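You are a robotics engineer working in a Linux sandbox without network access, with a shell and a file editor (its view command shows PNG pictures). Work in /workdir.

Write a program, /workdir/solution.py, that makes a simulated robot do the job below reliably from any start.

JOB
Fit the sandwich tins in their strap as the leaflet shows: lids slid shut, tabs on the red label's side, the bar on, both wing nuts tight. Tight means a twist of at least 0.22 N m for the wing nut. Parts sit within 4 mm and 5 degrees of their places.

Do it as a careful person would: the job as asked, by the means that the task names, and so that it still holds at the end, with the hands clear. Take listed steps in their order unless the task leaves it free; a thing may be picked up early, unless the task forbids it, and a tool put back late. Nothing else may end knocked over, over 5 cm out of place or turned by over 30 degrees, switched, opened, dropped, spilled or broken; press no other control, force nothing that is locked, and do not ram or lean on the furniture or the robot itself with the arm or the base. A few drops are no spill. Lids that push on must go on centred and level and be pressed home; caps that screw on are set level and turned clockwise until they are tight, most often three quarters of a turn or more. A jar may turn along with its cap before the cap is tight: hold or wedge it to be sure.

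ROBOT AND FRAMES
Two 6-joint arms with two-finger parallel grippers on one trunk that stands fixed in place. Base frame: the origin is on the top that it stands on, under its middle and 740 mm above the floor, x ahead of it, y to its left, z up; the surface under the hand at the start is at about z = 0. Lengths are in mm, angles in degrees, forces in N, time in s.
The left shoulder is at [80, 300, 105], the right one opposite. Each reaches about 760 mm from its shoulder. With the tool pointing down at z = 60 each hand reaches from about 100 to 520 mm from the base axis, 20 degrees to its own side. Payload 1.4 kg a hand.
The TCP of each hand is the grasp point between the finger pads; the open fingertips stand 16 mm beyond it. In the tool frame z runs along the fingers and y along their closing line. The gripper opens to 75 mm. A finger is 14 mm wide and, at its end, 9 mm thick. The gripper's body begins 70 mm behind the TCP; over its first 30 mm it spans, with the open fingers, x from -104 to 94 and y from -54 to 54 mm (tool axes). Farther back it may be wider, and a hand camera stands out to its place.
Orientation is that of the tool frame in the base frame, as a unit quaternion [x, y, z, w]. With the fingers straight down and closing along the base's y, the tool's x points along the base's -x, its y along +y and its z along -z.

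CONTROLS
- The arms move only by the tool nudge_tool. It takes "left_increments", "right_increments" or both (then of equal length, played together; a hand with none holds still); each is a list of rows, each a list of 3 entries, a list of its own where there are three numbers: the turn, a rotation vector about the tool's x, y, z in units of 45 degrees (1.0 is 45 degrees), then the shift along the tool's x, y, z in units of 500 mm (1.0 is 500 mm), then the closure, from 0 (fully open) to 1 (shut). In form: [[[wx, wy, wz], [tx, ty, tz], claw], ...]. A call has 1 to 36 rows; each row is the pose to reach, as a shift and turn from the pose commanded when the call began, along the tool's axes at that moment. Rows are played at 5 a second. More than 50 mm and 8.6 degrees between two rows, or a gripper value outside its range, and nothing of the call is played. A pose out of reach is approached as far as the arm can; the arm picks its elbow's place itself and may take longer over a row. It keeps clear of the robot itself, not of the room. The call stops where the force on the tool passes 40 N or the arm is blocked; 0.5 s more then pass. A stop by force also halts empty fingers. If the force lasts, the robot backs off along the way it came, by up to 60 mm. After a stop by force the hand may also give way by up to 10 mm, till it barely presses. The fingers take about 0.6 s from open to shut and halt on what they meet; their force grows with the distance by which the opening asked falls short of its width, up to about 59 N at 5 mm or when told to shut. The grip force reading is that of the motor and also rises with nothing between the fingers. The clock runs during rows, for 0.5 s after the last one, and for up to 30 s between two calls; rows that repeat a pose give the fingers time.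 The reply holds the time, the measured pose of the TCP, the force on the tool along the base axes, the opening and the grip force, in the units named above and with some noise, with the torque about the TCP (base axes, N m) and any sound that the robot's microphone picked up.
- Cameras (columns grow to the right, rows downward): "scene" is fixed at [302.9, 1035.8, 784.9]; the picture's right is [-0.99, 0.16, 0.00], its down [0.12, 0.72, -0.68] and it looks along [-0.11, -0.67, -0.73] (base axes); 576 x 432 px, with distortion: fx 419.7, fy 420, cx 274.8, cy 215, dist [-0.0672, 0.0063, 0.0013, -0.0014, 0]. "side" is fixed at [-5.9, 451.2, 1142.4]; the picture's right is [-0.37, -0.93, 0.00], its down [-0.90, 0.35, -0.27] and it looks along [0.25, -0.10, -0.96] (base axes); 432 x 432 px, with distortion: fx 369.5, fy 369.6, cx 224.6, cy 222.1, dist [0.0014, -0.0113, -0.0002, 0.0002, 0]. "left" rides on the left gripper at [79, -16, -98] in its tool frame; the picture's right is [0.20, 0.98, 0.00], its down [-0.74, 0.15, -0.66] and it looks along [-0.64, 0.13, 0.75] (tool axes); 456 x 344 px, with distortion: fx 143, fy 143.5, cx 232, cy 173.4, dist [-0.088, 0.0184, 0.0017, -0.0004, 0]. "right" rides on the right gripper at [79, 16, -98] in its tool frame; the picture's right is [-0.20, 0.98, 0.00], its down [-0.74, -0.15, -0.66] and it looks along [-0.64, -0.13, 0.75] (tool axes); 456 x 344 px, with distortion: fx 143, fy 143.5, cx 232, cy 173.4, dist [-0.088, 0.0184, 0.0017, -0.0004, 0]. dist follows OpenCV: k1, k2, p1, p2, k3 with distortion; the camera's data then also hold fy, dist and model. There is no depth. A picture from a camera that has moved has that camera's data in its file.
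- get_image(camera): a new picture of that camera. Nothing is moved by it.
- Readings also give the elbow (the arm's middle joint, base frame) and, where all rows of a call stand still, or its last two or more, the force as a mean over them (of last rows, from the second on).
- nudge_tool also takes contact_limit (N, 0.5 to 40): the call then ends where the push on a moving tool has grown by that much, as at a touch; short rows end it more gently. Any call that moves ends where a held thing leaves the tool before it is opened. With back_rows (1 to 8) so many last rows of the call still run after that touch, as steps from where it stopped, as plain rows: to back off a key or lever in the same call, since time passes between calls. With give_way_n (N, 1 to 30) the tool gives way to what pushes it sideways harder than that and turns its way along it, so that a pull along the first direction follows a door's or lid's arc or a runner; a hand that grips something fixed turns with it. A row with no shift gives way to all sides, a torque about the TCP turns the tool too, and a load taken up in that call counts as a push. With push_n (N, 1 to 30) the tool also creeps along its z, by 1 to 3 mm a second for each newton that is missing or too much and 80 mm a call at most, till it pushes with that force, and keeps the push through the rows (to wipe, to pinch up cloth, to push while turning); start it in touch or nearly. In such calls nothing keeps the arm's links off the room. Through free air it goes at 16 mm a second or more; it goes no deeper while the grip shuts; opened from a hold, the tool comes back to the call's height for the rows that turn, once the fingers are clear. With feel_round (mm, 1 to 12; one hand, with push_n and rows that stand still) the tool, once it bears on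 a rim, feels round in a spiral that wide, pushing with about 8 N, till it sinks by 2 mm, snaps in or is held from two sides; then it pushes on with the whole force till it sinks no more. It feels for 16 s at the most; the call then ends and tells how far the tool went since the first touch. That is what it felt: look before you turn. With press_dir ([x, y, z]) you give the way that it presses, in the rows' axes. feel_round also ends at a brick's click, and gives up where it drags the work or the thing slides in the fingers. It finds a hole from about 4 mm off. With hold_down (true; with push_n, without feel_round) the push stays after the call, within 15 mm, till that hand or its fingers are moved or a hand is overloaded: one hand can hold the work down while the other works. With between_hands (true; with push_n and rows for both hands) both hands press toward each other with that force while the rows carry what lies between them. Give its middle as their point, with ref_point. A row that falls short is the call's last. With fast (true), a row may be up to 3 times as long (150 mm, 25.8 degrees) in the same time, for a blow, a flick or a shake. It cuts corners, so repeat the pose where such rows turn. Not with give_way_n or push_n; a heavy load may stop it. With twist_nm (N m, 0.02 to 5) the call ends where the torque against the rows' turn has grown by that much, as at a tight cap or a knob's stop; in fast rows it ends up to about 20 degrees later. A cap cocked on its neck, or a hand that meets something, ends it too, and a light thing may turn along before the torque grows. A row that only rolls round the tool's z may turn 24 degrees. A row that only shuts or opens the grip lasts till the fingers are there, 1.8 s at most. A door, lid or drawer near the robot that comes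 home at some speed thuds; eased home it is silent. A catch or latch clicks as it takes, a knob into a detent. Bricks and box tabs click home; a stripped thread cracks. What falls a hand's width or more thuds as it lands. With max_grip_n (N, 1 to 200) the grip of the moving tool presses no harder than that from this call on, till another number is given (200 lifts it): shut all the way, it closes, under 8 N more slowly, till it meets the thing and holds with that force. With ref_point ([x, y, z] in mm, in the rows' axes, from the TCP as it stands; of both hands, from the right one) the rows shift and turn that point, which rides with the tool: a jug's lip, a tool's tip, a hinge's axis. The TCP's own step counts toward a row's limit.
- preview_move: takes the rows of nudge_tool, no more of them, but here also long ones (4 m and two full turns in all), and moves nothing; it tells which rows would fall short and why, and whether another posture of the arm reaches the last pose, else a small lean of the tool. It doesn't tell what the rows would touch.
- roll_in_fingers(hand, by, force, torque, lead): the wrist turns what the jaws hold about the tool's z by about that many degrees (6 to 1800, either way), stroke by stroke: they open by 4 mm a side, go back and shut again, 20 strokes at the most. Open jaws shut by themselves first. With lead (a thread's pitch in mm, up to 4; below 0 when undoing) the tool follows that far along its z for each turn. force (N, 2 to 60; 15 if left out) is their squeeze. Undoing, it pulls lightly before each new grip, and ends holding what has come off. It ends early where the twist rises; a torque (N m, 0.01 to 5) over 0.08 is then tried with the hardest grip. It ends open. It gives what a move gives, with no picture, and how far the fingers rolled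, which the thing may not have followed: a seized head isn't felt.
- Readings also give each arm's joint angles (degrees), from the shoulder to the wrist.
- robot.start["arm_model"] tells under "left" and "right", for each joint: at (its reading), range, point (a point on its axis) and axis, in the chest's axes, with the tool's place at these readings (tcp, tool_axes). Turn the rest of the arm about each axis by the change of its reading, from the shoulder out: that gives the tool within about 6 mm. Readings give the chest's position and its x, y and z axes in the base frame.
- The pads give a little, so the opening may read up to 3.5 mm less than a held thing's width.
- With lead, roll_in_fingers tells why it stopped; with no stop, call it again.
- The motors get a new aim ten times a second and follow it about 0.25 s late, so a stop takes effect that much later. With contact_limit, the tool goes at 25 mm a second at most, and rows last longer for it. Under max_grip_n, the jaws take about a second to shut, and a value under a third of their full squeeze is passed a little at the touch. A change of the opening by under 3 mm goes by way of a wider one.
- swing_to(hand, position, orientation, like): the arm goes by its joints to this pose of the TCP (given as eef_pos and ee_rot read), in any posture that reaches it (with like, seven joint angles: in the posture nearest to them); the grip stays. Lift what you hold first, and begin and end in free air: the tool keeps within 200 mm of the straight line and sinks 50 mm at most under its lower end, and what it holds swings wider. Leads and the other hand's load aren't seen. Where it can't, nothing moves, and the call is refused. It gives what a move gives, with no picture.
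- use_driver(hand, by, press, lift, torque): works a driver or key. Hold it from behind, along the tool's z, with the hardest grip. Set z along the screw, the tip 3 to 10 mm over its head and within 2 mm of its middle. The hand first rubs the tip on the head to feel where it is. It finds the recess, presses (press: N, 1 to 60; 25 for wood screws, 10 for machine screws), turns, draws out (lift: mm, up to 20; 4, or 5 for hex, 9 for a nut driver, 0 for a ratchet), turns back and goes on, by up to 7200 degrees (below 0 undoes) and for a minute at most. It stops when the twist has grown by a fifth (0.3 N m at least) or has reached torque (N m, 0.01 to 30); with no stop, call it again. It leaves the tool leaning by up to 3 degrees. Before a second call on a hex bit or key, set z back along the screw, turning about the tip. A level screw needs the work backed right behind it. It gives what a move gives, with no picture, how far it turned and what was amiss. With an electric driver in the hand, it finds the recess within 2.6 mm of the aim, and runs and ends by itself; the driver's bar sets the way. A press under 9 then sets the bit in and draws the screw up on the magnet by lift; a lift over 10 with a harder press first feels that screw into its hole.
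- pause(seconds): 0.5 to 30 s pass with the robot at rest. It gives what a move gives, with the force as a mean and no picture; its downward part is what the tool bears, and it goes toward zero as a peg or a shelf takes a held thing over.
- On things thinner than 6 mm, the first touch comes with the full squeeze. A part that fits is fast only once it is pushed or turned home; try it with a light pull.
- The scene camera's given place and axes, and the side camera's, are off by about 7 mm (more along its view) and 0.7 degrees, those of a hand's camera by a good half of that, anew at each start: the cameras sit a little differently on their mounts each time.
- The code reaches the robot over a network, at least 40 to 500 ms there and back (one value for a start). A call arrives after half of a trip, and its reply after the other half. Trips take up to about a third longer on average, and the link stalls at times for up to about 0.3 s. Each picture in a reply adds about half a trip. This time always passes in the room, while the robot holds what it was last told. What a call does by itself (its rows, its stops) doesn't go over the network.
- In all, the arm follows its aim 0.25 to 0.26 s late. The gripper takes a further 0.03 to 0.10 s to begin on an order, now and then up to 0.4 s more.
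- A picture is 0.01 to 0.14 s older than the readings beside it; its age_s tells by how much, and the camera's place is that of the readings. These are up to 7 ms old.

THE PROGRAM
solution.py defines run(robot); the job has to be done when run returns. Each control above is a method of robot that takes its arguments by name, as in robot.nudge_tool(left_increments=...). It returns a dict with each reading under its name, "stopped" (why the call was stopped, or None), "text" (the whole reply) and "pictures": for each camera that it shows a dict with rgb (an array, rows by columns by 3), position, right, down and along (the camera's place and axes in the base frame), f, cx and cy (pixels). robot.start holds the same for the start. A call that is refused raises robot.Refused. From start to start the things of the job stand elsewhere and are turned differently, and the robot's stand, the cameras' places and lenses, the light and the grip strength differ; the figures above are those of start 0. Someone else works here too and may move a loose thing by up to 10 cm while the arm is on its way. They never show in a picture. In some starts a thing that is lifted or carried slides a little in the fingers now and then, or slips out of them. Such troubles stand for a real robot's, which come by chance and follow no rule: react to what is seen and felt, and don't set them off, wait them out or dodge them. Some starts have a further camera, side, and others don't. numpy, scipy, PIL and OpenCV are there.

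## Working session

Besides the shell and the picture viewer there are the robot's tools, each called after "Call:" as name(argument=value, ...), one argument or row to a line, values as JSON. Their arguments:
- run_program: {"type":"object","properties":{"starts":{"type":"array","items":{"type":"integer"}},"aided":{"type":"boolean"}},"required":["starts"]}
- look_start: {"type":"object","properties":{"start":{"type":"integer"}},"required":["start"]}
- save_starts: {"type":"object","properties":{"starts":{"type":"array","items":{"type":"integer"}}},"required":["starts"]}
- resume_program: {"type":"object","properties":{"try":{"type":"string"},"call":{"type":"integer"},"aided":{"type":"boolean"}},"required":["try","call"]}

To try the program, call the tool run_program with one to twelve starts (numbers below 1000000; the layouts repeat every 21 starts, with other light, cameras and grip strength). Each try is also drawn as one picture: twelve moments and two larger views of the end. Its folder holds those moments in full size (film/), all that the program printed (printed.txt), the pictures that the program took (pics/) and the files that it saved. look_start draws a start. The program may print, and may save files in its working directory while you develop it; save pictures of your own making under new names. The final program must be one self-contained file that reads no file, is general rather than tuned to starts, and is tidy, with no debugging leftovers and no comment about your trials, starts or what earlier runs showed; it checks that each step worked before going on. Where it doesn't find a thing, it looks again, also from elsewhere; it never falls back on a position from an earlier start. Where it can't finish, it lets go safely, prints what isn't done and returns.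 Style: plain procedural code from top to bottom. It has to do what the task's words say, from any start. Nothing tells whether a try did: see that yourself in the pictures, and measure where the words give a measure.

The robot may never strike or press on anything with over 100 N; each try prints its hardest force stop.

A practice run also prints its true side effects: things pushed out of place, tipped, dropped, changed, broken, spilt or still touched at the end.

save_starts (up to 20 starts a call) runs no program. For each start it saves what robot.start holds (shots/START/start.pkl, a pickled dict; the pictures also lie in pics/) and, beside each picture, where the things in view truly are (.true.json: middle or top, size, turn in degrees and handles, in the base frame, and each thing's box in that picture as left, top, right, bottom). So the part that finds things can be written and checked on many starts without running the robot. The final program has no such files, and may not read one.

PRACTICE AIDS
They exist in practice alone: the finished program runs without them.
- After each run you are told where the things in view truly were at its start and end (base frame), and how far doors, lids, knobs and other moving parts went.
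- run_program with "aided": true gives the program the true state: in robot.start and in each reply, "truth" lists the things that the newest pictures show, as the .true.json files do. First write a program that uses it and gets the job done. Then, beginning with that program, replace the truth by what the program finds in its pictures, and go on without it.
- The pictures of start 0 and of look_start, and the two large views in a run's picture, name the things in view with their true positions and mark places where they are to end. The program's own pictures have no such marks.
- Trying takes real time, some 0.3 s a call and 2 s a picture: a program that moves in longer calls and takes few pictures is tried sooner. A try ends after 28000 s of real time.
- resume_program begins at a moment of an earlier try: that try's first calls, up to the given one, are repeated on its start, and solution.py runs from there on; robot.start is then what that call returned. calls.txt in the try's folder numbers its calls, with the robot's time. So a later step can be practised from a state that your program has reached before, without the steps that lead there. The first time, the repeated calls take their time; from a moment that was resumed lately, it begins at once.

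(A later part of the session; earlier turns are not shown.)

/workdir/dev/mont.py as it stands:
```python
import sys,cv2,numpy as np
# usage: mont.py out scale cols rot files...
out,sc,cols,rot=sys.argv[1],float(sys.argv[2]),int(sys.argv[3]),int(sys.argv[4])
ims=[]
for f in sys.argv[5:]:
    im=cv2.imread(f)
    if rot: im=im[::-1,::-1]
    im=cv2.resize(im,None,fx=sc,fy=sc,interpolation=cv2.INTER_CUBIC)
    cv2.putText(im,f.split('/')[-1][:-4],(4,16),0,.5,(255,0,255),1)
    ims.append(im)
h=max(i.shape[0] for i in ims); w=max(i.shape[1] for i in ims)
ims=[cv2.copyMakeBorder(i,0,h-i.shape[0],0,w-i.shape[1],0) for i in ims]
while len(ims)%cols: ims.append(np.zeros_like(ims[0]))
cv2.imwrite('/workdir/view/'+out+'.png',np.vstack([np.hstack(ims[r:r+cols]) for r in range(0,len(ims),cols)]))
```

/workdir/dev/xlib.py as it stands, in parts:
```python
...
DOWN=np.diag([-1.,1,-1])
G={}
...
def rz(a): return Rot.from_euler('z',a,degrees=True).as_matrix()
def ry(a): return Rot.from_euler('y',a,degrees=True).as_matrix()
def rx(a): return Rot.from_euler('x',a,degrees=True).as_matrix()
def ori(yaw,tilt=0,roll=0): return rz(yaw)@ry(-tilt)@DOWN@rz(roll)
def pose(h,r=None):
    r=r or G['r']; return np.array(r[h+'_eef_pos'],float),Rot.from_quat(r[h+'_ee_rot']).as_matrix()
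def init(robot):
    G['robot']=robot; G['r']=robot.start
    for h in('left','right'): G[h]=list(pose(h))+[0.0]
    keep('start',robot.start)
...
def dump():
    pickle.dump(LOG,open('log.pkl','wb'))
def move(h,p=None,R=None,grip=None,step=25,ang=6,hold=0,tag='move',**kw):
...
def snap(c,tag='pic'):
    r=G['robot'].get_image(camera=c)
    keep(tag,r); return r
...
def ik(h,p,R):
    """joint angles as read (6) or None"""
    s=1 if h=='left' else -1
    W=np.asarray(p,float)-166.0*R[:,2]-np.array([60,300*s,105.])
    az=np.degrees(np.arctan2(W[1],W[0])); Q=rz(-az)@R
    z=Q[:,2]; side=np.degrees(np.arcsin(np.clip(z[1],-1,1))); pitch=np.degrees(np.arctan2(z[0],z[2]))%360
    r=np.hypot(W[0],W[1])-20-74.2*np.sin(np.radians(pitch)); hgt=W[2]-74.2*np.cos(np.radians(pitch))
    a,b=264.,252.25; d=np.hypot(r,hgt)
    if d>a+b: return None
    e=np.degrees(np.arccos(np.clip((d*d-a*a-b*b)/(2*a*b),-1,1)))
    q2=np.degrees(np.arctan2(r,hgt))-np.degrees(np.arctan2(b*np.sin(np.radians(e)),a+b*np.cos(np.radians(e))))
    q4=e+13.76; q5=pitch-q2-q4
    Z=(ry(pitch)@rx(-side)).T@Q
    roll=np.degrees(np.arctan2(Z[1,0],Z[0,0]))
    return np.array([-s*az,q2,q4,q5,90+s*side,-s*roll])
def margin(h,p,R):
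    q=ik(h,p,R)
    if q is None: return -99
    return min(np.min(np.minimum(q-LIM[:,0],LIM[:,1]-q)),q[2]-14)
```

```bash
cd /workdir/dev; sed -i 's/W=np.asarray(p,float)-166.0\*R\[:,2\]-/W=np.asarray(p,float)-166.3*R[:,2]-44.6*R[:,0]-/; s/74.2/74.0/g' xlib.py
python3 - <<'EOF'
import sys; sys.path.insert(0,'/workdir/dev')
from xlib import *
np.set_printoptions(suppress=True,linewidth=200)
s=pickle.load(open(f'/workdir/shots/0/start.pkl','rb'))
for h in ('left','right'):
    m=s['arm_model'][h]; print(np.array(m['tool_axes'])@(np.array(m['tcp'])-np.array(m['point'][6])))
L=pickle.load(open('/workdir/runs/004_start0/log.pkl','rb'))
for tag,r,g in L[::3]:
    if 'left_eef_pos' in r:
        q=np.array(r['left_joint angles'])[[0,1,3,4,5,6]]
        print(q,(ik('left',*pose('left',r))-q).round(2))
r=L[0][1];print(r['right_joint angles'],ik('right',*pose('right',r)))
for roll in (0,90):
  print('roll',roll)
  for tilt in [-10,0,10,20,30,40,50,60,70,80]:
    print(tilt,end=': ')
    for z in [15,40,70,100,130,160,200,250]:
        ok=[r for r in range(40,800,10) if margin('left',[60+r,300,z],ori(0,tilt,roll))>0]
        print(z,(ok[0],ok[-1]) if ok else None,end=' | ')
    print()
EOF
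```

```text
[ 44.00181  -0.02529 131.00573]
[ 43.9676   -0.00074 130.98222]
[ 0.2 24.9 71.8 83.4 89.7  0.5] [-0.    0.11 -0.08 -0.02 -0.04 -0.07]
[  0.3 -16.  103.5  62.7  90.1   0.3] [-0.01  0.17 -0.21  0.05 -0.04  0.09]
[-1.4  2.9 98.8 28.3 89.9  0. ] [ 0.04  0.12 -0.32  0.25 -0.04 -0.03]
[ 22.    0.9 119.4  10.2  89.7  -0.1] [ 0.08  0.05 -0.22  0.14  0.16  0.02]
[  0.1 -12.1 100.4  61.4  89.9  -0.2] [-0.04  0.23 -0.2   0.12 -0.04  0.06]
[  9.4  -7.4 112.7  74.5  90.1   9.3] [ 0.07  0.06 -0.11 -0.07  0.07 -0.06]
[-51.1  10.9  93.7  75.5  90.3 -51.1] [ 0.04 -0.02  0.   -0.03 -0.05  0.04]
[51.6 25.8 88.6 65.6 89.9 45.4] [-0.11  0.05 -0.03 -0.03 -0.06  0.01]
[0.2, 24.8, 0.0, 72.6, 82.6, 89.8, 0.5] [ 0.20492714 24.97713729 72.43299244 82.70295201 89.77006978  0.54847389]
roll 0
-10: 15 (40, 410) | 40 (40, 390) | 70 (40, 370) | 100 (40, 330) | 130 (100, 280) | 160 None | 200 None | 250 None | 
0: 15 (40, 460) | 40 (40, 450) | 70 (40, 430) | 100 (40, 410) | 130 (70, 370) | 160 (130, 320) | 200 None | 250 None | 
10: 15 (40, 510) | 40 (40, 500) | 70 (40, 480) | 100 (40, 470) | 130 (60, 440) | 160 (90, 410) | 200 (160, 340) | 250 None | 
20: 15 (40, 550) | 40 (40, 540) | 70 (40, 530) | 100 (40, 510) | 130 (50, 500) | 160 (70, 480) | 200 (110, 440) | 250 (210, 340) | 
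30: 15 (60, 590) | 40 (50, 590) | 70 (50, 570) | 100 (50, 560) | 130 (50, 550) | 160 (60, 530) | 200 (80, 500) | 250 (130, 450) | 
40: 15 (110, 640) | 40 (90, 630) | 70 (80, 620) | 100 (80, 610) | 130 (80, 590) | 160 (80, 580) | 200 (80, 550) | 250 (90, 510) | 
50: 15 (150, 680) | 40 (140, 670) | 70 (120, 660) | 100 (100, 650) | 130 (100, 640) | 160 (100, 630) | 200 (100, 600) | 250 (100, 560) | 
60: 15 (260, 710) | 40 (180, 710) | 70 (170, 700) | 100 (150, 690) | 130 (130, 680) | 160 (130, 670) | 200 (130, 650) | 250 (130, 620) | 
70: 15 (310, 740) | 40 (300, 740) | 70 (210, 730) | 100 (200, 730) | 130 (180, 720) | 160 (160, 710) | 200 (150, 690) | 250 (150, 670) | 
80: 15 (370, 760) | 40 (340, 760) | 70 (320, 760) | 100 (280, 750) | 130 (220, 750) | 160 (210, 740) | 200 (180, 730) | 250 (160, 710) | 
roll 90
-10: 15 (40, 450) | 40 (40, 430) | 70 (40, 400) | 100 (80, 360) | 130 (150, 300) | 160 None | 200 None | 250 None | 
0: 15 (40, 500) | 40 (40, 490) | 70 (40, 470) | 100 (70, 450) | 130 (110, 410) | 160 (160, 360) | 200 None | 250 None | 
10: 15 (40, 550) | 40 (40, 540) | 70 (40, 530) | 100 (70, 510) | 130 (90, 490) | 160 (120, 460) | 200 (180, 400) | 250 None | 
20: 15 (40, 590) | 40 (40, 590) | 70 (60, 570) | 100 (80, 560) | 130 (90, 550) | 160 (110, 530) | 200 (140, 490) | 250 (210, 420) | 
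30: 15 (40, 640) | 40 (40, 630) | 70 (80, 620) | 100 (90, 610) | 130 (100, 590) | 160 (110, 580) | 200 (130, 550) | 250 (160, 510) | 
40: 15 (40, 680) | 40 (40, 670) | 70 (100, 660) | 100 (110, 650) | 130 (120, 640) | 160 (130, 620) | 200 (130, 600) | 250 (150, 560) | 
50: 15 (40, 710) | 40 (40, 710) | 70 (120, 700) | 100 (130, 690) | 130 (130, 680) | 160 (140, 670) | 200 (140, 650) | 250 (150, 620) | 
60: 15 (40, 740) | 40 (40, 730) | 70 (130, 730) | 100 (140, 720) | 130 (150, 720) | 160 (150, 710) | 200 (150, 690) | 250 (160, 660) | 
70: 15 (40, 760) | 40 (40, 760) | 70 (40, 750) | 100 (150, 750) | 130 (160, 740) | 160 (160, 740) | 200 (160, 720) | 250 (170, 700) | 
80: 15 (40, 760) | 40 (40, 770) | 70 (40, 770) | 100 (150, 760) | 130 (160, 760) | 160 (170, 760) | 200 (170, 750) | 250 (170, 730) | 
```

```bash
cd /workdir/dev; sed -i 's/-44.6\*R/-44.0*R/' xlib.py; cat >> xlib.py <<'EOF'
def sync(h):
    G[h][0],G[h][1]=pose(h)
def touch(h,depth,lim=4):
    p=G[h][0]
    r=move(h,p-[0,0,depth],step=2,contact_limit=lim,tag='touch'); print(r['text'].split('\n')[0], r['stopped'])
    if r['stopped']: sync(h)
    return r
EOF
cat > x2.py <<'EOF'
def run(robot):
    init(robot)
    Rv=ori(41.6,85,90); Pv=np.array([330,-60,150.])
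    print(margin('right',Pv,Rv))
    move('left',[235,8.5,130],ori(-5))
    move('left',[235,8.5,45],grip=.6); snap('left')
    touch('left',30)
    move('left',G['left'][0]+[0,0,2.5]); snap('left')
    move('left',grip=1,hold=4); snap('left')
    p0=G['left'][0].copy()
    move('left',p0+[0,0,100]); snap('left')
    move('left',[330,150,140],ori(-70))
    move('right',[330,-250,160],ori(20,40,45))
    move('right',Pv,Rv)
    C=Pv+Rv@np.array([79,16,-98.]); v=rz(41.6)@[1,0,0]; l=rz(41.6)@[0,1,0]
    def show(pt,yaw,d,dz=0,dl=0,pitch=0):
        Rl=rz(41.6+yaw)@ry(pitch)
        p=C+d*v+dl*l+[0,0,dz]+Rl@(np.array([-28,0,27.])-pt)
        R=Rl@DOWN
        print('margin',margin('left',p,R))
        if margin('left',p,R)<1: return
        move('left',p,R,step=15); snap('right')
    show([51,0,4],-170,120,0,40)
    show([51,0,4],180,60,0,10)
    show([51,30,4],180,35)
    show([51,30,4],180,22)
    show([51,30,4],180,25,15)
    show([51,30,4],180,25,-15)
    show([51,0,4],180,35,20,10,-15)
    show([51,30,4],-150,28,0)
    show([51,30,4],-150,28,15)
    show([45,30,4],-110,28,0)
    show([45,30,4],-110,28,15)
    show([0,30,4],-90,60,0,15)
    show([0,30,4],-90,50,25,15)
    show([-45,30,4],-70,28,0)
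    show([-51,30,4],-30,28,10)
    show([-51,0,4],0,45,0,10)
    show([-51,0,4],0,35,20,10)
    show([-51,0,4],0,130,0,60)
    move('right',[330,-250,160],ori(20,40,45))
    move('left',p0+[0,0,100],ori(-5))
    move('left',p0+[0,0,1]); move('left',grip=.6,hold=3); move('left',p0+[0,0,100])
    dump()
EOF
cat xlib.py x2.py > ../solution.py
```

```text
(no output)
```

Call:
run_program(
  starts=[0],
  aided=true,
)

```text
start 0: the program ran to its end; ended at 33 s after 18 calls; force stops 0; side effects: none; picture: runs/005_start0/film.png
truly, at the start (base frame, mm): tin strap middle [315.0, 256.0, 39.0], turned -84.0 degrees; sandwich tin middle [217.0, 550.0, 24.0], turned -91.0 degrees; sliding lid middle [263.0, 6.0, 13.0], turned -95.0 degrees; sandwich tin middle [259.0, 664.0, 24.0], turned -88.0 degrees; sliding lid middle [259.0, -138.0, 13.0], turned -100.0 degrees; sandwich tin middle [374.0, 536.0, 24.0], turned -79.0 degrees; sliding lid middle [412.0, 3.0, 13.0], turned -88.0 degrees; sandwich tin middle [428.0, 678.0, 24.0], turned -72.0 degrees; sliding lid middle [457.0, -115.0, 13.0], turned -83.0 degrees; locking bar middle [433.0, 278.0, 18.0], turned -90.0 degrees; wing nut middle [171.0, 406.0, 11.0], turned -79.0 degrees; wing nut middle [191.0, 194.0, 11.0], turned -88.0 degrees; bar rest middle [433.0, 278.0, 7.0], turned -90.0 degrees; tin strap leaflet middle [586.0, 267.0, 133.0], turned -87.0 degrees
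truly, at the end (base frame, mm): tin strap middle [315.0, 256.0, 39.0], turned -84.0 degrees; sandwich tin middle [217.0, 550.0, 24.0], turned -91.0 degrees; sliding lid middle [262.0, -4.0, 13.0], turned -95.0 degrees; sandwich tin middle [259.0, 664.0, 24.0], turned -88.0 degrees; sliding lid middle [259.0, -138.0, 13.0], turned -100.0 degrees; sandwich tin middle [374.0, 536.0, 24.0], turned -79.0 degrees; sliding lid middle [412.0, 3.0, 13.0], turned -88.0 degrees; sandwich tin middle [428.0, 678.0, 24.0], turned -72.0 degrees; sliding lid middle [457.0, -115.0, 13.0], turned -83.0 degrees; locking bar middle [433.0, 278.0, 18.0], turned -90.0 degrees; wing nut middle [171.0, 406.0, 11.0], turned -79.0 degrees; wing nut middle [191.0, 194.0, 11.0], turned -88.0 degrees; bar rest middle [433.0, 278.0, 7.0], turned -90.0 degrees; tin strap leaflet middle [586.0, 267.0, 133.0], turned -87.0 degrees
 stop None []
touch left cmd [235.    8.5  15. ] err [-0.1 -0.1 11.6] [-0.2  0.1 -0. ] F [-1.3, 0.8, -0.3] T [-0.03, -0.02, -0.01] w 30.2 0.0 t 8.8 stop stopped in row 13 (left hand): the force on the tool changed by as much as was asked; the commanded pose now lies on the row's line, as far along as the tool got []
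clock: 8.8 stopped in row 13 (left hand): the force on the tool changed by as much as was asked; the commanded pose now lies on the row's line, as far along as the tool got
move left cmd [234.9   8.4  29.1] err [ 0.2 -0.3 -1. ] [0. 0. 0.] F [-0.2, 0.3, -0.4] T [-0.03, -0.02, 0.0] w 30.2 0.0 t 9.7 stop None []
move left cmd [234.9   8.4  29.1] err [ 0.2  0.2 -0.2] [ 0.5  0.1 -0. ] F [-1.6, 1.5, 0.2] T [0.0, 0.05, -0.05] w 2.6 58.8 t 12.1 stop None []
move left cmd [234.9   8.4 129.1] err [ 0.2 -2.1 -1.1] [ 0.6  0.1 -0.1] F [-1.2, 1.3, -1.4] T [-0.06, 0.02, 0.01] w 2.6 58.9 t 14.1 stop None []
move left cmd [330. 150. 140.] err [-0.1 -1.5 -0.9] [ 0.3 -0.1  0.4] F [2.0, -0.7, -0.2] T [0.0, 0.01, 0.06] w 2.6 58.5 t 17.4 stop None []
move right cmd [ 330. -250.  160.] err [ 0.6 -1.2 -0.5] [-0.6  0.3  0.2] F [2.5, -0.2, 1.1] T [-0.01, 0.03, 0.01] w 75.3 0.0 t 19.7 stop None []
move right cmd [330. -60. 150.] err [-0.5 -0.3 -1.2] [-0.4 -0.   0.4] F [0.9, 0.5, 1.0] T [-0.05, 0.03, 0.04] w 75.3 0.0 t 22.5 stop None []
margin -5.915599066673138
margin -9.41634184015831
margin -7.606817984959065
margin -7.865060501677021
margin -12.116746908717289
margin -3.78287064060936
margin -9.749345801755595
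margin -6.962428287252308
margin -11.12922596870257
margin -8.536076143502868
margin -12.994808217938726
margin -13.204313931510882
margin -25.734698874396514
margin -99
margin -99
margin -9.23710892281889
margin -15.632270046722681
margin -5.433914421386149
move right cmd [ 330. -250.  160.] err [0.3 1.3 1. ] [ 0.5 -0.2 -0.1] F [-1.2, 0.0, -0.9] T [0.02, -0.06, 0.03] w 75.3 0.0 t 25.3 stop None []
move left cmd [234.9   8.4 129.1] err [ 1.1  1.6 -0.6] [ 0.3 -0.  -0.2] F [-1.2, 1.6, -1.5] T [0.01, 0.01, 0.02] w 2.6 59.0 t 28.2 stop None []
move left cmd [234.9   8.4  30.1] err [0.  0.5 0.5] [ 0.3 -0.  -0.2] F [0.0, 0.6, 0.3] T [0.01, 0.03, 0.01] w 2.6 59.1 t 29.8 stop None []
move left cmd [234.9   8.4  30.1] err [-0.1  0.9  0.4] [ 0.3 -0.  -0.2] F [0.8, -0.5, -0.3] T [0.04, -0.01, 0.01] w 29.8 0.0 t 31.5 stop None []
move left cmd [234.9   8.4 129.1] err [-0.5  0.4 -1.2] [ 0.2 -0.  -0.4] F [-0.3, 1.6, -1.5] T [-0.01, -0.02, 0.01] w 29.8 0.1 t 33.0 stop None []
```

```bash
cd /workdir/dev; sed -i 's/Pv=np.array(\[330,-60,150.\])/Pv=np.array([310,-60,95.])/; s/Rv=ori(41.6,85,90)/Rv=ori(41.6,78,90)/' x2.py; cat xlib.py x2.py > ../solution.py
```

```text
(no output)
```

Call:
run_program(
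  starts=[0],
)

```text
start 0: the program ran to its end; ended at 57 s after 38 calls; force stops 0; side effects: none; picture: runs/006_start0/film.png
truly, at the start (base frame, mm): tin strap middle [315.0, 256.0, 39.0], turned -84.0 degrees; sandwich tin middle [217.0, 550.0, 24.0], turned -91.0 degrees; sliding lid middle [263.0, 6.0, 13.0], turned -95.0 degrees; sandwich tin middle [259.0, 664.0, 24.0], turned -88.0 degrees; sliding lid middle [259.0, -138.0, 13.0], turned -100.0 degrees; sandwich tin middle [374.0, 536.0, 24.0], turned -79.0 degrees; sliding lid middle [412.0, 3.0, 13.0], turned -88.0 degrees; sandwich tin middle [428.0, 678.0, 24.0], turned -72.0 degrees; sliding lid middle [457.0, -115.0, 13.0], turned -83.0 degrees; locking bar middle [433.0, 278.0, 18.0], turned -90.0 degrees; wing nut middle [171.0, 406.0, 11.0], turned -79.0 degrees; wing nut middle [191.0, 194.0, 11.0], turned -88.0 degrees; bar rest middle [433.0, 278.0, 7.0], turned -90.0 degrees; tin strap leaflet middle [586.0, 267.0, 133.0], turned -87.0 degrees
truly, at the end (base frame, mm): tin strap middle [315.0, 256.0, 39.0], turned -84.0 degrees; sandwich tin middle [217.0, 550.0, 24.0], turned -91.0 degrees; sliding lid middle [261.0, -5.0, 13.0], turned -94.0 degrees; sandwich tin middle [259.0, 664.0, 24.0], turned -88.0 degrees; sliding lid middle [259.0, -138.0, 13.0], turned -100.0 degrees; sandwich tin middle [374.0, 536.0, 24.0], turned -79.0 degrees; sliding lid middle [412.0, 3.0, 13.0], turned -88.0 degrees; sandwich tin middle [428.0, 678.0, 24.0], turned -72.0 degrees; sliding lid middle [457.0, -115.0, 13.0], turned -83.0 degrees; locking bar middle [433.0, 278.0, 18.0], turned -90.0 degrees; wing nut middle [171.0, 406.0, 11.0], turned -79.0 degrees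; wing nut middle [191.0, 194.0, 11.0], turned -88.0 degrees; bar rest middle [433.0, 278.0, 7.0], turned -90.0 degrees; tin strap leaflet middle [586.0, 267.0, 133.0], turned -87.0 degrees
.04, 0.01, -0.01] w 2.6 59.4 t 25.4 stop None []
margin 3.1317261880008544
move left cmd [285.7  37.4 154. ] err [-0.5 -0.  -1.2] [-0.1 -0.1  0.3] F [-1.0, 2.3, -1.7] T [-0.01, -0.03, 0.01] w 2.6 58.4 t 27.6 stop None []
margin 4.163889617983855
move left cmd [253.7  35.8 154. ] err [ 0.1  0.  -1.6] [ 0.4  0.2 -0.1] F [0.9, -1.4, 0.6] T [0.02, 0.03, -0.04] w 2.6 59.2 t 29.3 stop None []
margin 3.9709545261233643
move left cmd [244.   27.1 154. ] err [ 1.2  0.7 -1. ] [ 0.1  0.  -0.1] F [0.1, 2.0, -1.3] T [0.02, 0.0, 0.0] w 2.6 58.4 t 30.7 stop None []
margin 0.40031134351080766
margin 7.540910209895273
move left cmd [246.2  29.1 139. ] err [ 0.3  1.1 -1.3] [0.4 0.2 0.2] F [0.0, -1.9, 0.1] T [0.04, -0.02, 0.02] w 2.6 59.1 t 32.2 stop None []
margin 3.5373734081608035
move left cmd [269.4  23.  152.8] err [ 0.5  0.3 -0.9] [ 0.6 -0.3  0.3] F [-1.7, 1.1, -1.6] T [0.02, -0.04, 0.02] w 2.6 59.0 t 33.9 stop None []
margin 4.4986755196823225
move left cmd [205.8  40.7 154. ] err [ 1.  -1.   0.2] [-0.3 -0.1 -0.6] F [0.4, -0.3, -0.1] T [-0.02, 0.03, -0.01] w 2.6 59.4 t 36.3 stop None []
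margin 0.9154771713535723
margin 3.4075246857169503
move left cmd [154.5  13.1 154. ] err [-1.2  5.9 -0. ] [ 2.   0.3 -0.4] F [-0.4, 2.9, -2.6] T [0.09, 0.05, 0.01] w 2.6 58.3 t 38.8 stop None []
margin -0.25806953917873443
margin 0.7410116694119608
margin -6.35757789497481
margin -14.548118194626127
margin -10.756665458319162
margin 3.2837971186355475
move left cmd [232.6  -9.7 154. ] err [-0.4  0.8 -1.6] [ 0.5  0.2 -0.1] F [-0.3, 0.1, -0.6] T [0.0, 0.0, -0.03] w 2.6 59.1 t 43.8 stop None []
margin -1.7396017791352563
margin 5.607513055908726
move left cmd [262.9  84.1 154. ] err [ 0.5  1.3 -0.9] [0.6 0.1 0.3] F [1.7, -1.0, 0.9] T [0.01, 0.05, 0.0] w 2.6 58.9 t 46.3 stop None []
move right cmd [ 330. -250.  160.] err [ 1.1  0.5 -0.4] [ 0.4 -0.3 -0.1] F [0.0, 0.5, -1.1] T [0.01, 0.0, -0.03] w 75.3 0.0 t 49.2 stop None []
move left cmd [234.8   8.3 129.1] err [-0.7  1.4 -1.1] [0.5 0.1 0.6] F [-1.1, 2.3, -1.0] T [-0.01, 0.0, 0.03] w 2.6 59.4 t 51.6 stop None []
move left cmd [234.8   8.3  30.1] err [-0.3  0.4 -0.7] [ 0.5 -0.   0.2] F [-0.9, 0.0, 0.0] T [-0.01, 0.0, -0.01] w 2.6 59.3 t 53.2 stop None []
move left cmd [234.8   8.3  30.1] err [-0.5  1.2 -1.9] [ 0.5 -0.   0.2] F [-0.2, -1.8, -0.3] T [-0.04, 0.01, 0.03] w 29.8 0.0 t 54.9 stop None []
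move left cmd [234.8   8.3 129.1] err [ 0.  -0.7 -2.7] [ 0.3 -0.1 -0. ] F [1.0, 1.1, -0.9] T [0.0, 0.03, -0.02] w 29.8 0.0 t 56.5 stop None []
```

```bash
cd /workdir; P=runs/006_start0/pics; ls $P/*right.png; python3 dev/mont.py a 1.3 3 1 $(ls $P/*right.png | tail -n +2)
```

```text
runs/006_start0/pics/000_right.png
runs/006_start0/pics/019_right.png
runs/006_start0/pics/021_right.png
runs/006_start0/pics/023_right.png
runs/006_start0/pics/026_right.png
runs/006_start0/pics/028_right.png
runs/006_start0/pics/030_right.png
runs/006_start0/pics/033_right.png
runs/006_start0/pics/035_right.png
runs/006_start0/pics/038_right.png
runs/006_start0/pics/040_right.png
```

View /workdir/view/a.png

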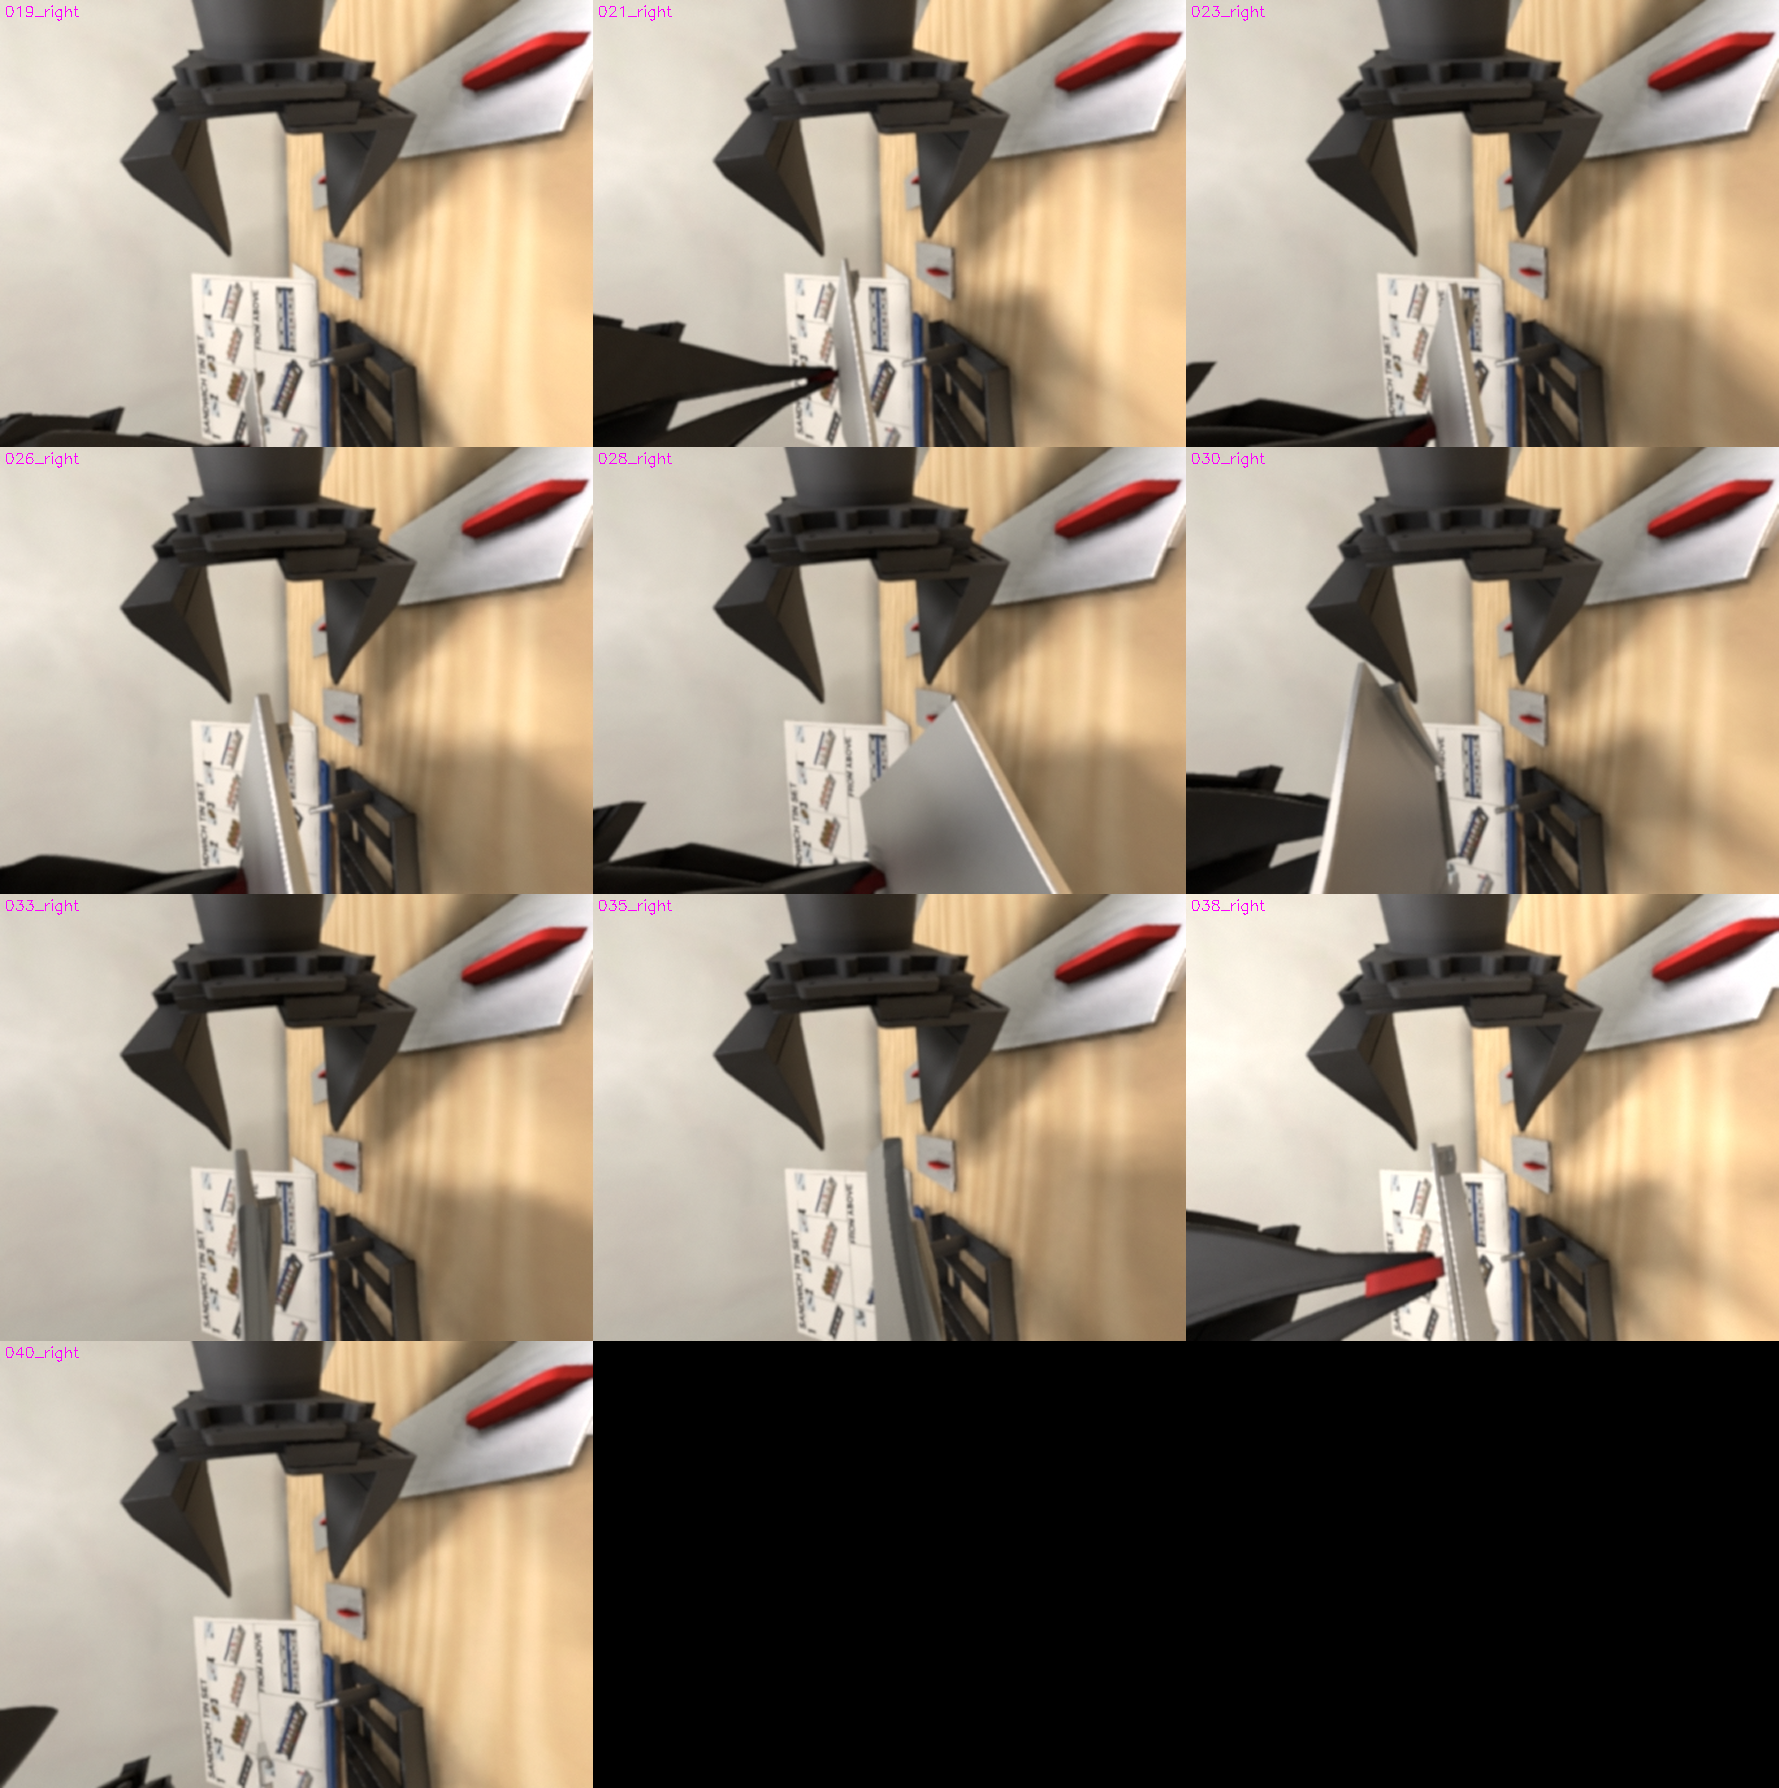

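```bash
cd /workdir/dev; cat > x3.py <<'EOF'
def run(robot):
    init(robot)
    Yv=-48
    Rv=ori(Yv,70,-90); Pv=np.array([330,-10,120.])
    print(margin('left',Pv,Rv))
    move('right',[231,-133,130],ori(-10))
    move('right',[231,-133,45],grip=.5); snap('right')
    touch('right',30)
    move('right',G['right'][0]+[0,0,2.5])
    move('right',grip=1,hold=4); snap('right')
    p0=G['right'][0].copy()
    move('right',p0+[0,0,100])
    move('right',[300,-230,140],ori(70))
    move('left',[380,200,170],ori(-20,35,-45))
    move('left',Pv,Rv)
    C=Pv+Rv@np.array([79,-16,-98.]); v=rz(Yv)@[1,0,0]; l=rz(Yv)@[0,1,0]
    def show(pt,yaw,d,dz=0,dl=0,pitch=0,roll=0):
        Rl=rz(Yv+yaw)@ry(pitch)@rx(roll)
        p=C+d*v+dl*l+[0,0,dz]+Rl@(np.array([-28,0,27.])-pt)
        R=Rl@DOWN
        print('margin',margin('right',p,R),p)
        if margin('right',p,R)<.5: return
        if robot: move('right',p,R,step=15); snap('left')
    show([51,0,4],170,100,-10,-30)
    show([51,0,4],180,50,0,0)
    show([41,-30,4],180,35,0,5)
    show([41,-30,4],180,25,4,5)
    show([41,-30,4],180,25,12,5)
    show([41,0,4],180,35,12,10,-15)
    show([41,0,4],180,45,12,10,-25)
    show([41,-30,4],160,28,5,5)
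    show([41,-30,4],140,28,12,5)
    show([41,-30,4],110,28,0,5)
    show([41,-30,4],110,28,12,5)
    show([20,-30,4],90,55,0,-5)
    show([0,-30,4],90,45,10,-5,0,-20)
    show([-45,-30,4],70,28,0)
    show([-51,-30,4],30,28,10)
    show([-51,0,4],0,45,0,0)
    show([-51,0,4],0,130,0,-60)
    move('left',[380,200,170],ori(-20,35,-45))
    move('right',p0+[0,0,100],ori(-10))
    move('right',p0+[0,0,1]); move('right',grip=.6,hold=3); move('right',p0+[0,0,100])
    dump()
EOF
python3 - <<'EOF'
import sys; sys.path.insert(0,'/workdir/dev')
from xlib import *
for Pv,Yv,t in [((330,-10,120),-48,70),((330,-10,110),-48,75),((350,0,105),-45,75),((370,0,105),-45,75)]:
    Pv=np.array(Pv,float);Rv=ori(Yv,t,-90)
    C=Pv+Rv@np.array([79,-16,-98.]); v=rz(Yv)@[1,0,0]; l=rz(Yv)@[0,1,0]
    print(C,margin('left',Pv,Rv))
    out=[]
    def show(pt,yaw,d,dz=0,dl=0,pitch=0,roll=0):
        Rl=rz(Yv+yaw)@ry(pitch)@rx(roll)
        p=C+d*v+dl*l+[0,0,dz]+Rl@(np.array([-28,0,27.])-pt)
        out.append(round(float(margin('right',p,Rl@DOWN)),1))
    for line in open('x3.py'):
        if line.strip().startswith('show('): exec(line.strip())
    print(out)
EOF
```

```text
[213.33310199   1.50806955 168.55305598] 25.366521987974693
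[-0.4, -4.0, -3.2, -4.2, -6.2, -3.6, -2.8, -4.3, -6.1, -3.6, -6.6, -4.2, -16.1, -13.8, -13.4, -3.9, -2.7]
[210.72210638   4.40787395 150.81907964] 20.83709903905904
[3.7, 0.3, 1.1, 0.0, -1.9, 1.0, 1.9, -0.1, -1.8, 0.7, -2.2, 0.1, -11.6, -8.0, -7.9, 0.4, 1.5]
[230.13152273   8.14560584 145.81907964] 21.733560050886382
[4.4, 0.4, 1.6, 0.6, -1.3, -0.7, -0.8, 0.6, -1.1, 1.3, -1.6, 0.4, -9.5, -9.9, -9.8, 0.3, 2.3]
[250.13152273   8.14560584 145.81907964] 25.410367712372647
[3.8, -0.7, 1.0, -0.0, -2.0, -2.7, -3.3, 0.0, -1.7, 0.8, -2.2, -0.4, -9.7, -13.5, -13.3, -0.8, 1.7]
```

```bash
cd /workdir/dev; python3 - <<'EOF'
s=open('x3.py').read()
s=s.replace("Rv=ori(Yv,70,-90); Pv=np.array([330,-10,120.])","Rt=rz(55)@ry(-15)@rz(-55); Rv=Rt@ori(Yv,80,-90); Pv=np.array([350,-10,125.])")
s=s.replace("v=rz(Yv)@[1,0,0]; l=rz(Yv)@[0,1,0]","v=Rt@rz(Yv)@[1,0,0]; l=Rt@rz(Yv)@[0,1,0]")
s=s.replace("Rl=rz(Yv+yaw)","Rl=Rt@rz(Yv+yaw)").replace("+[0,0,dz]+","+Rt@[0,0,dz]+")
open('x3.py','w').write(s)
import sys; sys.path.insert(0,'/workdir/dev')
from xlib import *
Yv=-48
Rt=rz(55)@ry(-15)@rz(-55); Rv=Rt@ori(Yv,80,-90); Pv=np.array([350,-10,125.])
C=Pv+Rv@np.array([79,-16,-98.]); v=Rt@rz(Yv)@[1,0,0]; l=Rt@rz(Yv)@[0,1,0]
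print(C,margin('left',Pv,Rv), Pv+Rv@[0,54,-70],Pv+Rv@[0,-54,-70])
out=[]
def show(pt,yaw,d,dz=0,dl=0,pitch=0,roll=0):
    Rl=Rt@rz(Yv+yaw)@ry(pitch)@rx(roll)
    p=C+d*v+dl*l+Rt@[0,0,dz]+Rl@(np.array([-28,0,27.])-pt)
    out.append(round(float(margin('right',p,Rl@DOWN)),1))
for line in open('x3.py'):
    if line.strip().startswith('show('): exec(line.strip())
print(out)
EOF
cat xlib.py x3.py > ../solution.py
```

```text
[224.79895343   1.40713473 142.19230101] 25.304597935876387 [303.34385917  56.40422737  89.93316225] [300.18589294  20.03558935 191.57640806]
[24.8, 21.4, 22.2, 21.2, 19.4, 20.9, 18.9, 21.1, 19.5, 21.9, 19.2, 21.3, 10.1, 15.0, 14.6, 21.4, 22.5]
```

Call:
run_program(
  starts=[0],
  aided=true,
)

```text
start 0: the program ran to its end; ended at 64 s after 50 calls; force stops 2, the hardest at 46 N; side effects: none; picture: runs/007_start0/film.png
truly, at the start (base frame, mm): tin strap middle [315.0, 256.0, 39.0], turned -84.0 degrees; sandwich tin middle [217.0, 550.0, 24.0], turned -91.0 degrees; sliding lid middle [263.0, 6.0, 13.0], turned -95.0 degrees; sandwich tin middle [259.0, 664.0, 24.0], turned -88.0 degrees; sliding lid middle [259.0, -138.0, 13.0], turned -100.0 degrees; sandwich tin middle [374.0, 536.0, 24.0], turned -79.0 degrees; sliding lid middle [412.0, 3.0, 13.0], turned -88.0 degrees; sandwich tin middle [428.0, 678.0, 24.0], turned -72.0 degrees; sliding lid middle [457.0, -115.0, 13.0], turned -83.0 degrees; locking bar middle [433.0, 278.0, 18.0], turned -90.0 degrees; wing nut middle [171.0, 406.0, 11.0], turned -79.0 degrees; wing nut middle [191.0, 194.0, 11.0], turned -88.0 degrees; bar rest middle [433.0, 278.0, 7.0], turned -90.0 degrees; tin strap leaflet middle [586.0, 267.0, 133.0], turned -87.0 degrees
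truly, at the end (base frame, mm): tin strap middle [315.0, 256.0, 39.0], turned -84.0 degrees; sandwich tin middle [217.0, 550.0, 24.0], turned -91.0 degrees; sliding lid middle [263.0, 6.0, 13.0], turned -95.0 degrees; sandwich tin middle [259.0, 664.0, 24.0], turned -88.0 degrees; sliding lid middle [90.0, 120.0, 13.0], turned -112.0 degrees; sandwich tin middle [374.0, 536.0, 24.0], turned -79.0 degrees; sliding lid middle [412.0, 3.0, 13.0], turned -88.0 degrees; sandwich tin middle [428.0, 678.0, 24.0], turned -72.0 degrees; sliding lid middle [457.0, -115.0, 13.0], turned -83.0 degrees; locking bar middle [433.0, 278.0, 18.0], turned -90.0 degrees; wing nut middle [171.0, 406.0, 11.0], turned -79.0 degrees; wing nut middle [191.0, 194.0, 11.0], turned -88.0 degrees; bar rest middle [433.0, 278.0, 7.0], turned -90.0 degrees; tin strap leaflet middle [586.0, 267.0, 133.0], turned -87.0 degrees
6.6  -3.6] [-8.9  2.  -0.1] F [0.1, -7.4, -2.9] T [-0.2, 0.07, -0.07] w 2.8 58.9 t 42.2 stop None []
margin 21.26825001557924 [199.84533818 -55.91329999 149.58722151]
move right cmd [199.8 -55.9 149.6] err [-29.6 -41.8  -0.3] [-9.6  7.4  2.4] F [-8.2, -8.4, 0.1] T [-0.04, 0.0, 0.25] w 2.6 58.7 t 44.1 stop None []
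margin 10.117853580926763 [203.75698417 -30.89325617 153.9742798 ]
move right cmd [203.8 -30.9 154. ] err [-33.3 -53.7   6.2] [-12.9  10.2   1.6] F [-12.2, -23.4, -4.0] T [0.17, 0.21, -0.2] w 2.7 59.0 t 46.1 stop None []
margin 14.953332752860248 [244.16924806   9.22842549 170.69736495]
move right cmd [244.2   9.2 170.7] err [-35.5 -37.2  -2.4] [-8.9  8.9  1.6] F [-8.8, -6.5, -0.4] T [-0.17, 0.11, 0.01] w 2.7 58.9 t 48.2 stop None []
margin 14.634985571258781 [269.21145848  -5.78567426 181.60338592]
move right cmd [269.2  -5.8 181.6] err [-50.  -21.3  -0.6] [-4.3 12.7  4.2] F [-13.1, 0.5, -4.6] T [-0.1, 0.38, 0.25] w 2.7 58.7 t 50.7 stop None []
margin 21.39956002833877 [267.18438737 -53.57603323 160.44952505]
move right cmd [267.2 -53.6 160.4] err [-41.9  21.5  13.5] [ 8.3 10.4  6.8] F [-15.0, 14.2, 0.2] T [0.18, 0.27, 0.42] w 2.7 59.2 t 53.1 stop None []
margin 22.543716063659446 [ 280.98809349 -154.72568737  140.36955581]
move right cmd [ 281.  -154.7  140.4] err [-49.1 114.   47.6] [20.7 10.5  8.7] F [-1.8, 4.0, -1.5] T [0.09, 0.07, 0.12] w 2.7 59.1 t 55.1 stop stopped in row 5 (right hand): the force on the tool passed its limit at 46 N (the readings are from after the stop) (hand on the other arm); the commanded pose is now the measured one []
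move left cmd [380. 200. 170.] err [  20.8 -117.    20.4] [-37.3 -25.8  16.9] F [1.9, -1.1, 1.5] T [-0.02, 0.03, 0.22] w 74.9 0.1 t 57.2 stop stopped in row 5 (left hand): the force on the tool passed its limit at 41 N (the readings are from after the stop); the commanded pose is now the measured one []
move right cmd [ 230.5 -132.7  126.4] err [-43.4 138.4  92.9] [31.9  6.2 12.8] F [-1.2, -1.1, -0.7] T [0.03, 0.03, 0.0] w 2.7 59.1 t 59.4 stop None []
move right cmd [ 230.5 -132.7   27.4] err [-60.7 169.  107.1] [27.1  6.6 10.1] F [0.7, -15.9, 12.1] T [0.55, -0.91, -1.23] w 2.7 59.1 t 60.9 stop None []
move right cmd [ 230.5 -132.7   27.4] err [-60.5 168.1 104.8] [26.7  6.9  9.9] F [2.0, -14.9, 9.5] T [0.47, -0.71, -1.13] w 28.8 0.1 t 62.7 stop None []
move right cmd [ 230.5 -132.7  126.4] err [-43.7 137.9  93.1] [31.6  6.3 12.9] F [-0.3, 0.3, -1.2] T [0.0, -0.05, -0.04] w 29.5 0.0 t 64.2 stop None []
```

```bash
cd /workdir; P=runs/007_start0/pics; grep -v margin runs/007_start0/printed.txt | cut -c1-130 | sed -n 9,26p; python3 dev/mont.py a 1.3 3 1 $(ls $P/*left.png | tail -n +2 | head -12)
```

```text
move right cmd [ 300. -230.  140.] err [ 1.1  0.1 -0.9] [-0.1  0.1 -0.4] F [1.5, 1.5, -0.8] T [-0.02, 0.0, -0.03] w 2.8 58.6 t 16.
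move left cmd [380. 200. 170.] err [-0.4 -0.5 -0.2] [ 0.1  0.3 -0.3] F [1.3, 0.0, 0.6] T [-0.01, 0.04, -0.02] w 74.9 0.1 t 19.3 st
move left cmd [350. -10. 125.] err [-0.3 -1.3 -1.3] [ 0.1  0.  -0.2] F [0.7, 0.0, 0.8] T [0.03, 0.05, -0.02] w 74.9 0.0 t 21.8 sto
move right cmd [ 311.  -160.4  133.4] err [-0.8 -2.2 -1.1] [-0.4  0.6 -0.6] F [0.8, -0.3, -0.6] T [-0.04, -0.02, 0.0] w 2.8 59.0 t
move right cmd [308.3 -98.5 156.9] err [ 0.8 -0.7 -1.9] [-0.1  0.2 -0.1] F [0.2, 0.9, -1.4] T [0.01, -0.06, -0.01] w 2.8 58.8 t 26
move right cmd [273.3 -96.2 152. ] err [ 0.2 -0.7 -2.1] [-0.1  0.5  0.1] F [2.1, 0.3, 0.7] T [-0.02, 0.03, 0.07] w 2.8 59.5 t 28.3
move right cmd [266.  -89.6 156.5] err [ 1.9 -2.5 -2. ] [-0.5 -0.  -0.1] F [0.3, -0.9, -3.0] T [0.0, -0.05, 0.0] w 2.8 59.3 t 29.6
move right cmd [264.8 -91.3 164.2] err [ 2.3 -1.7 -2.2] [-0.7 -0.1 -0.1] F [0.2, -2.0, -2.1] T [-0.02, -0.07, -0.04] w 2.8 58.3 t 
move right cmd [302.1 -74.9 154.2] err [-0.8 -3.8 -1.9] [-0.6  0.4 -0.5] F [-0.5, -0.4, -1.3] T [-0.05, 0.02, -0.04] w 2.8 59.1 t 
move right cmd [310.5 -79.4 141.4] err [ 1.4 -2.7  0.1] [-0.4 -0.1 -0.4] F [0.8, -0.4, 0.6] T [-0.01, -0.03, 0.01] w 2.8 59.2 t 34
move right cmd [242.4 -95.4 152.6] err [ 5.6 -5.6  1.1] [-1.3 -1.6 -0.9] F [1.6, -3.6, -0.8] T [-0.01, -0.04, -0.08] w 2.8 59.5 t 
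move right cmd [215.9 -91.4 156.7] err [  2.2 -16.5  -1.8] [-4.2 -0.9 -0.8] F [2.1, -4.0, -1.8] T [-0.12, -0.02, -0.15] w 2.8 59.7
move right cmd [186.4 -65.7 145.4] err [ -9.5 -37.3  -0.5] [-8.8  1.8  0.2] F [-1.6, -9.7, 2.2] T [0.11, -0.01, 0.04] w 2.8 59.2 t
move right cmd [184.6 -68.3 157. ] err [ -9.1 -36.6  -3.6] [-8.9  2.  -0.1] F [0.1, -7.4, -2.9] T [-0.2, 0.07, -0.07] w 2.8 58.9 t
move right cmd [199.8 -55.9 149.6] err [-29.6 -41.8  -0.3] [-9.6  7.4  2.4] F [-8.2, -8.4, 0.1] T [-0.04, 0.0, 0.25] w 2.6 58.7 t 
move right cmd [203.8 -30.9 154. ] err [-33.3 -53.7   6.2] [-12.9  10.2   1.6] F [-12.2, -23.4, -4.0] T [0.17, 0.21, -0.2] w 2.7 5
move right cmd [244.2   9.2 170.7] err [-35.5 -37.2  -2.4] [-8.9  8.9  1.6] F [-8.8, -6.5, -0.4] T [-0.17, 0.11, 0.01] w 2.7 58.9 
move right cmd [269.2  -5.8 181.6] err [-50.  -21.3  -0.6] [-4.3 12.7  4.2] F [-13.1, 0.5, -4.6] T [-0.1, 0.38, 0.25] w 2.7 58.7 t
```

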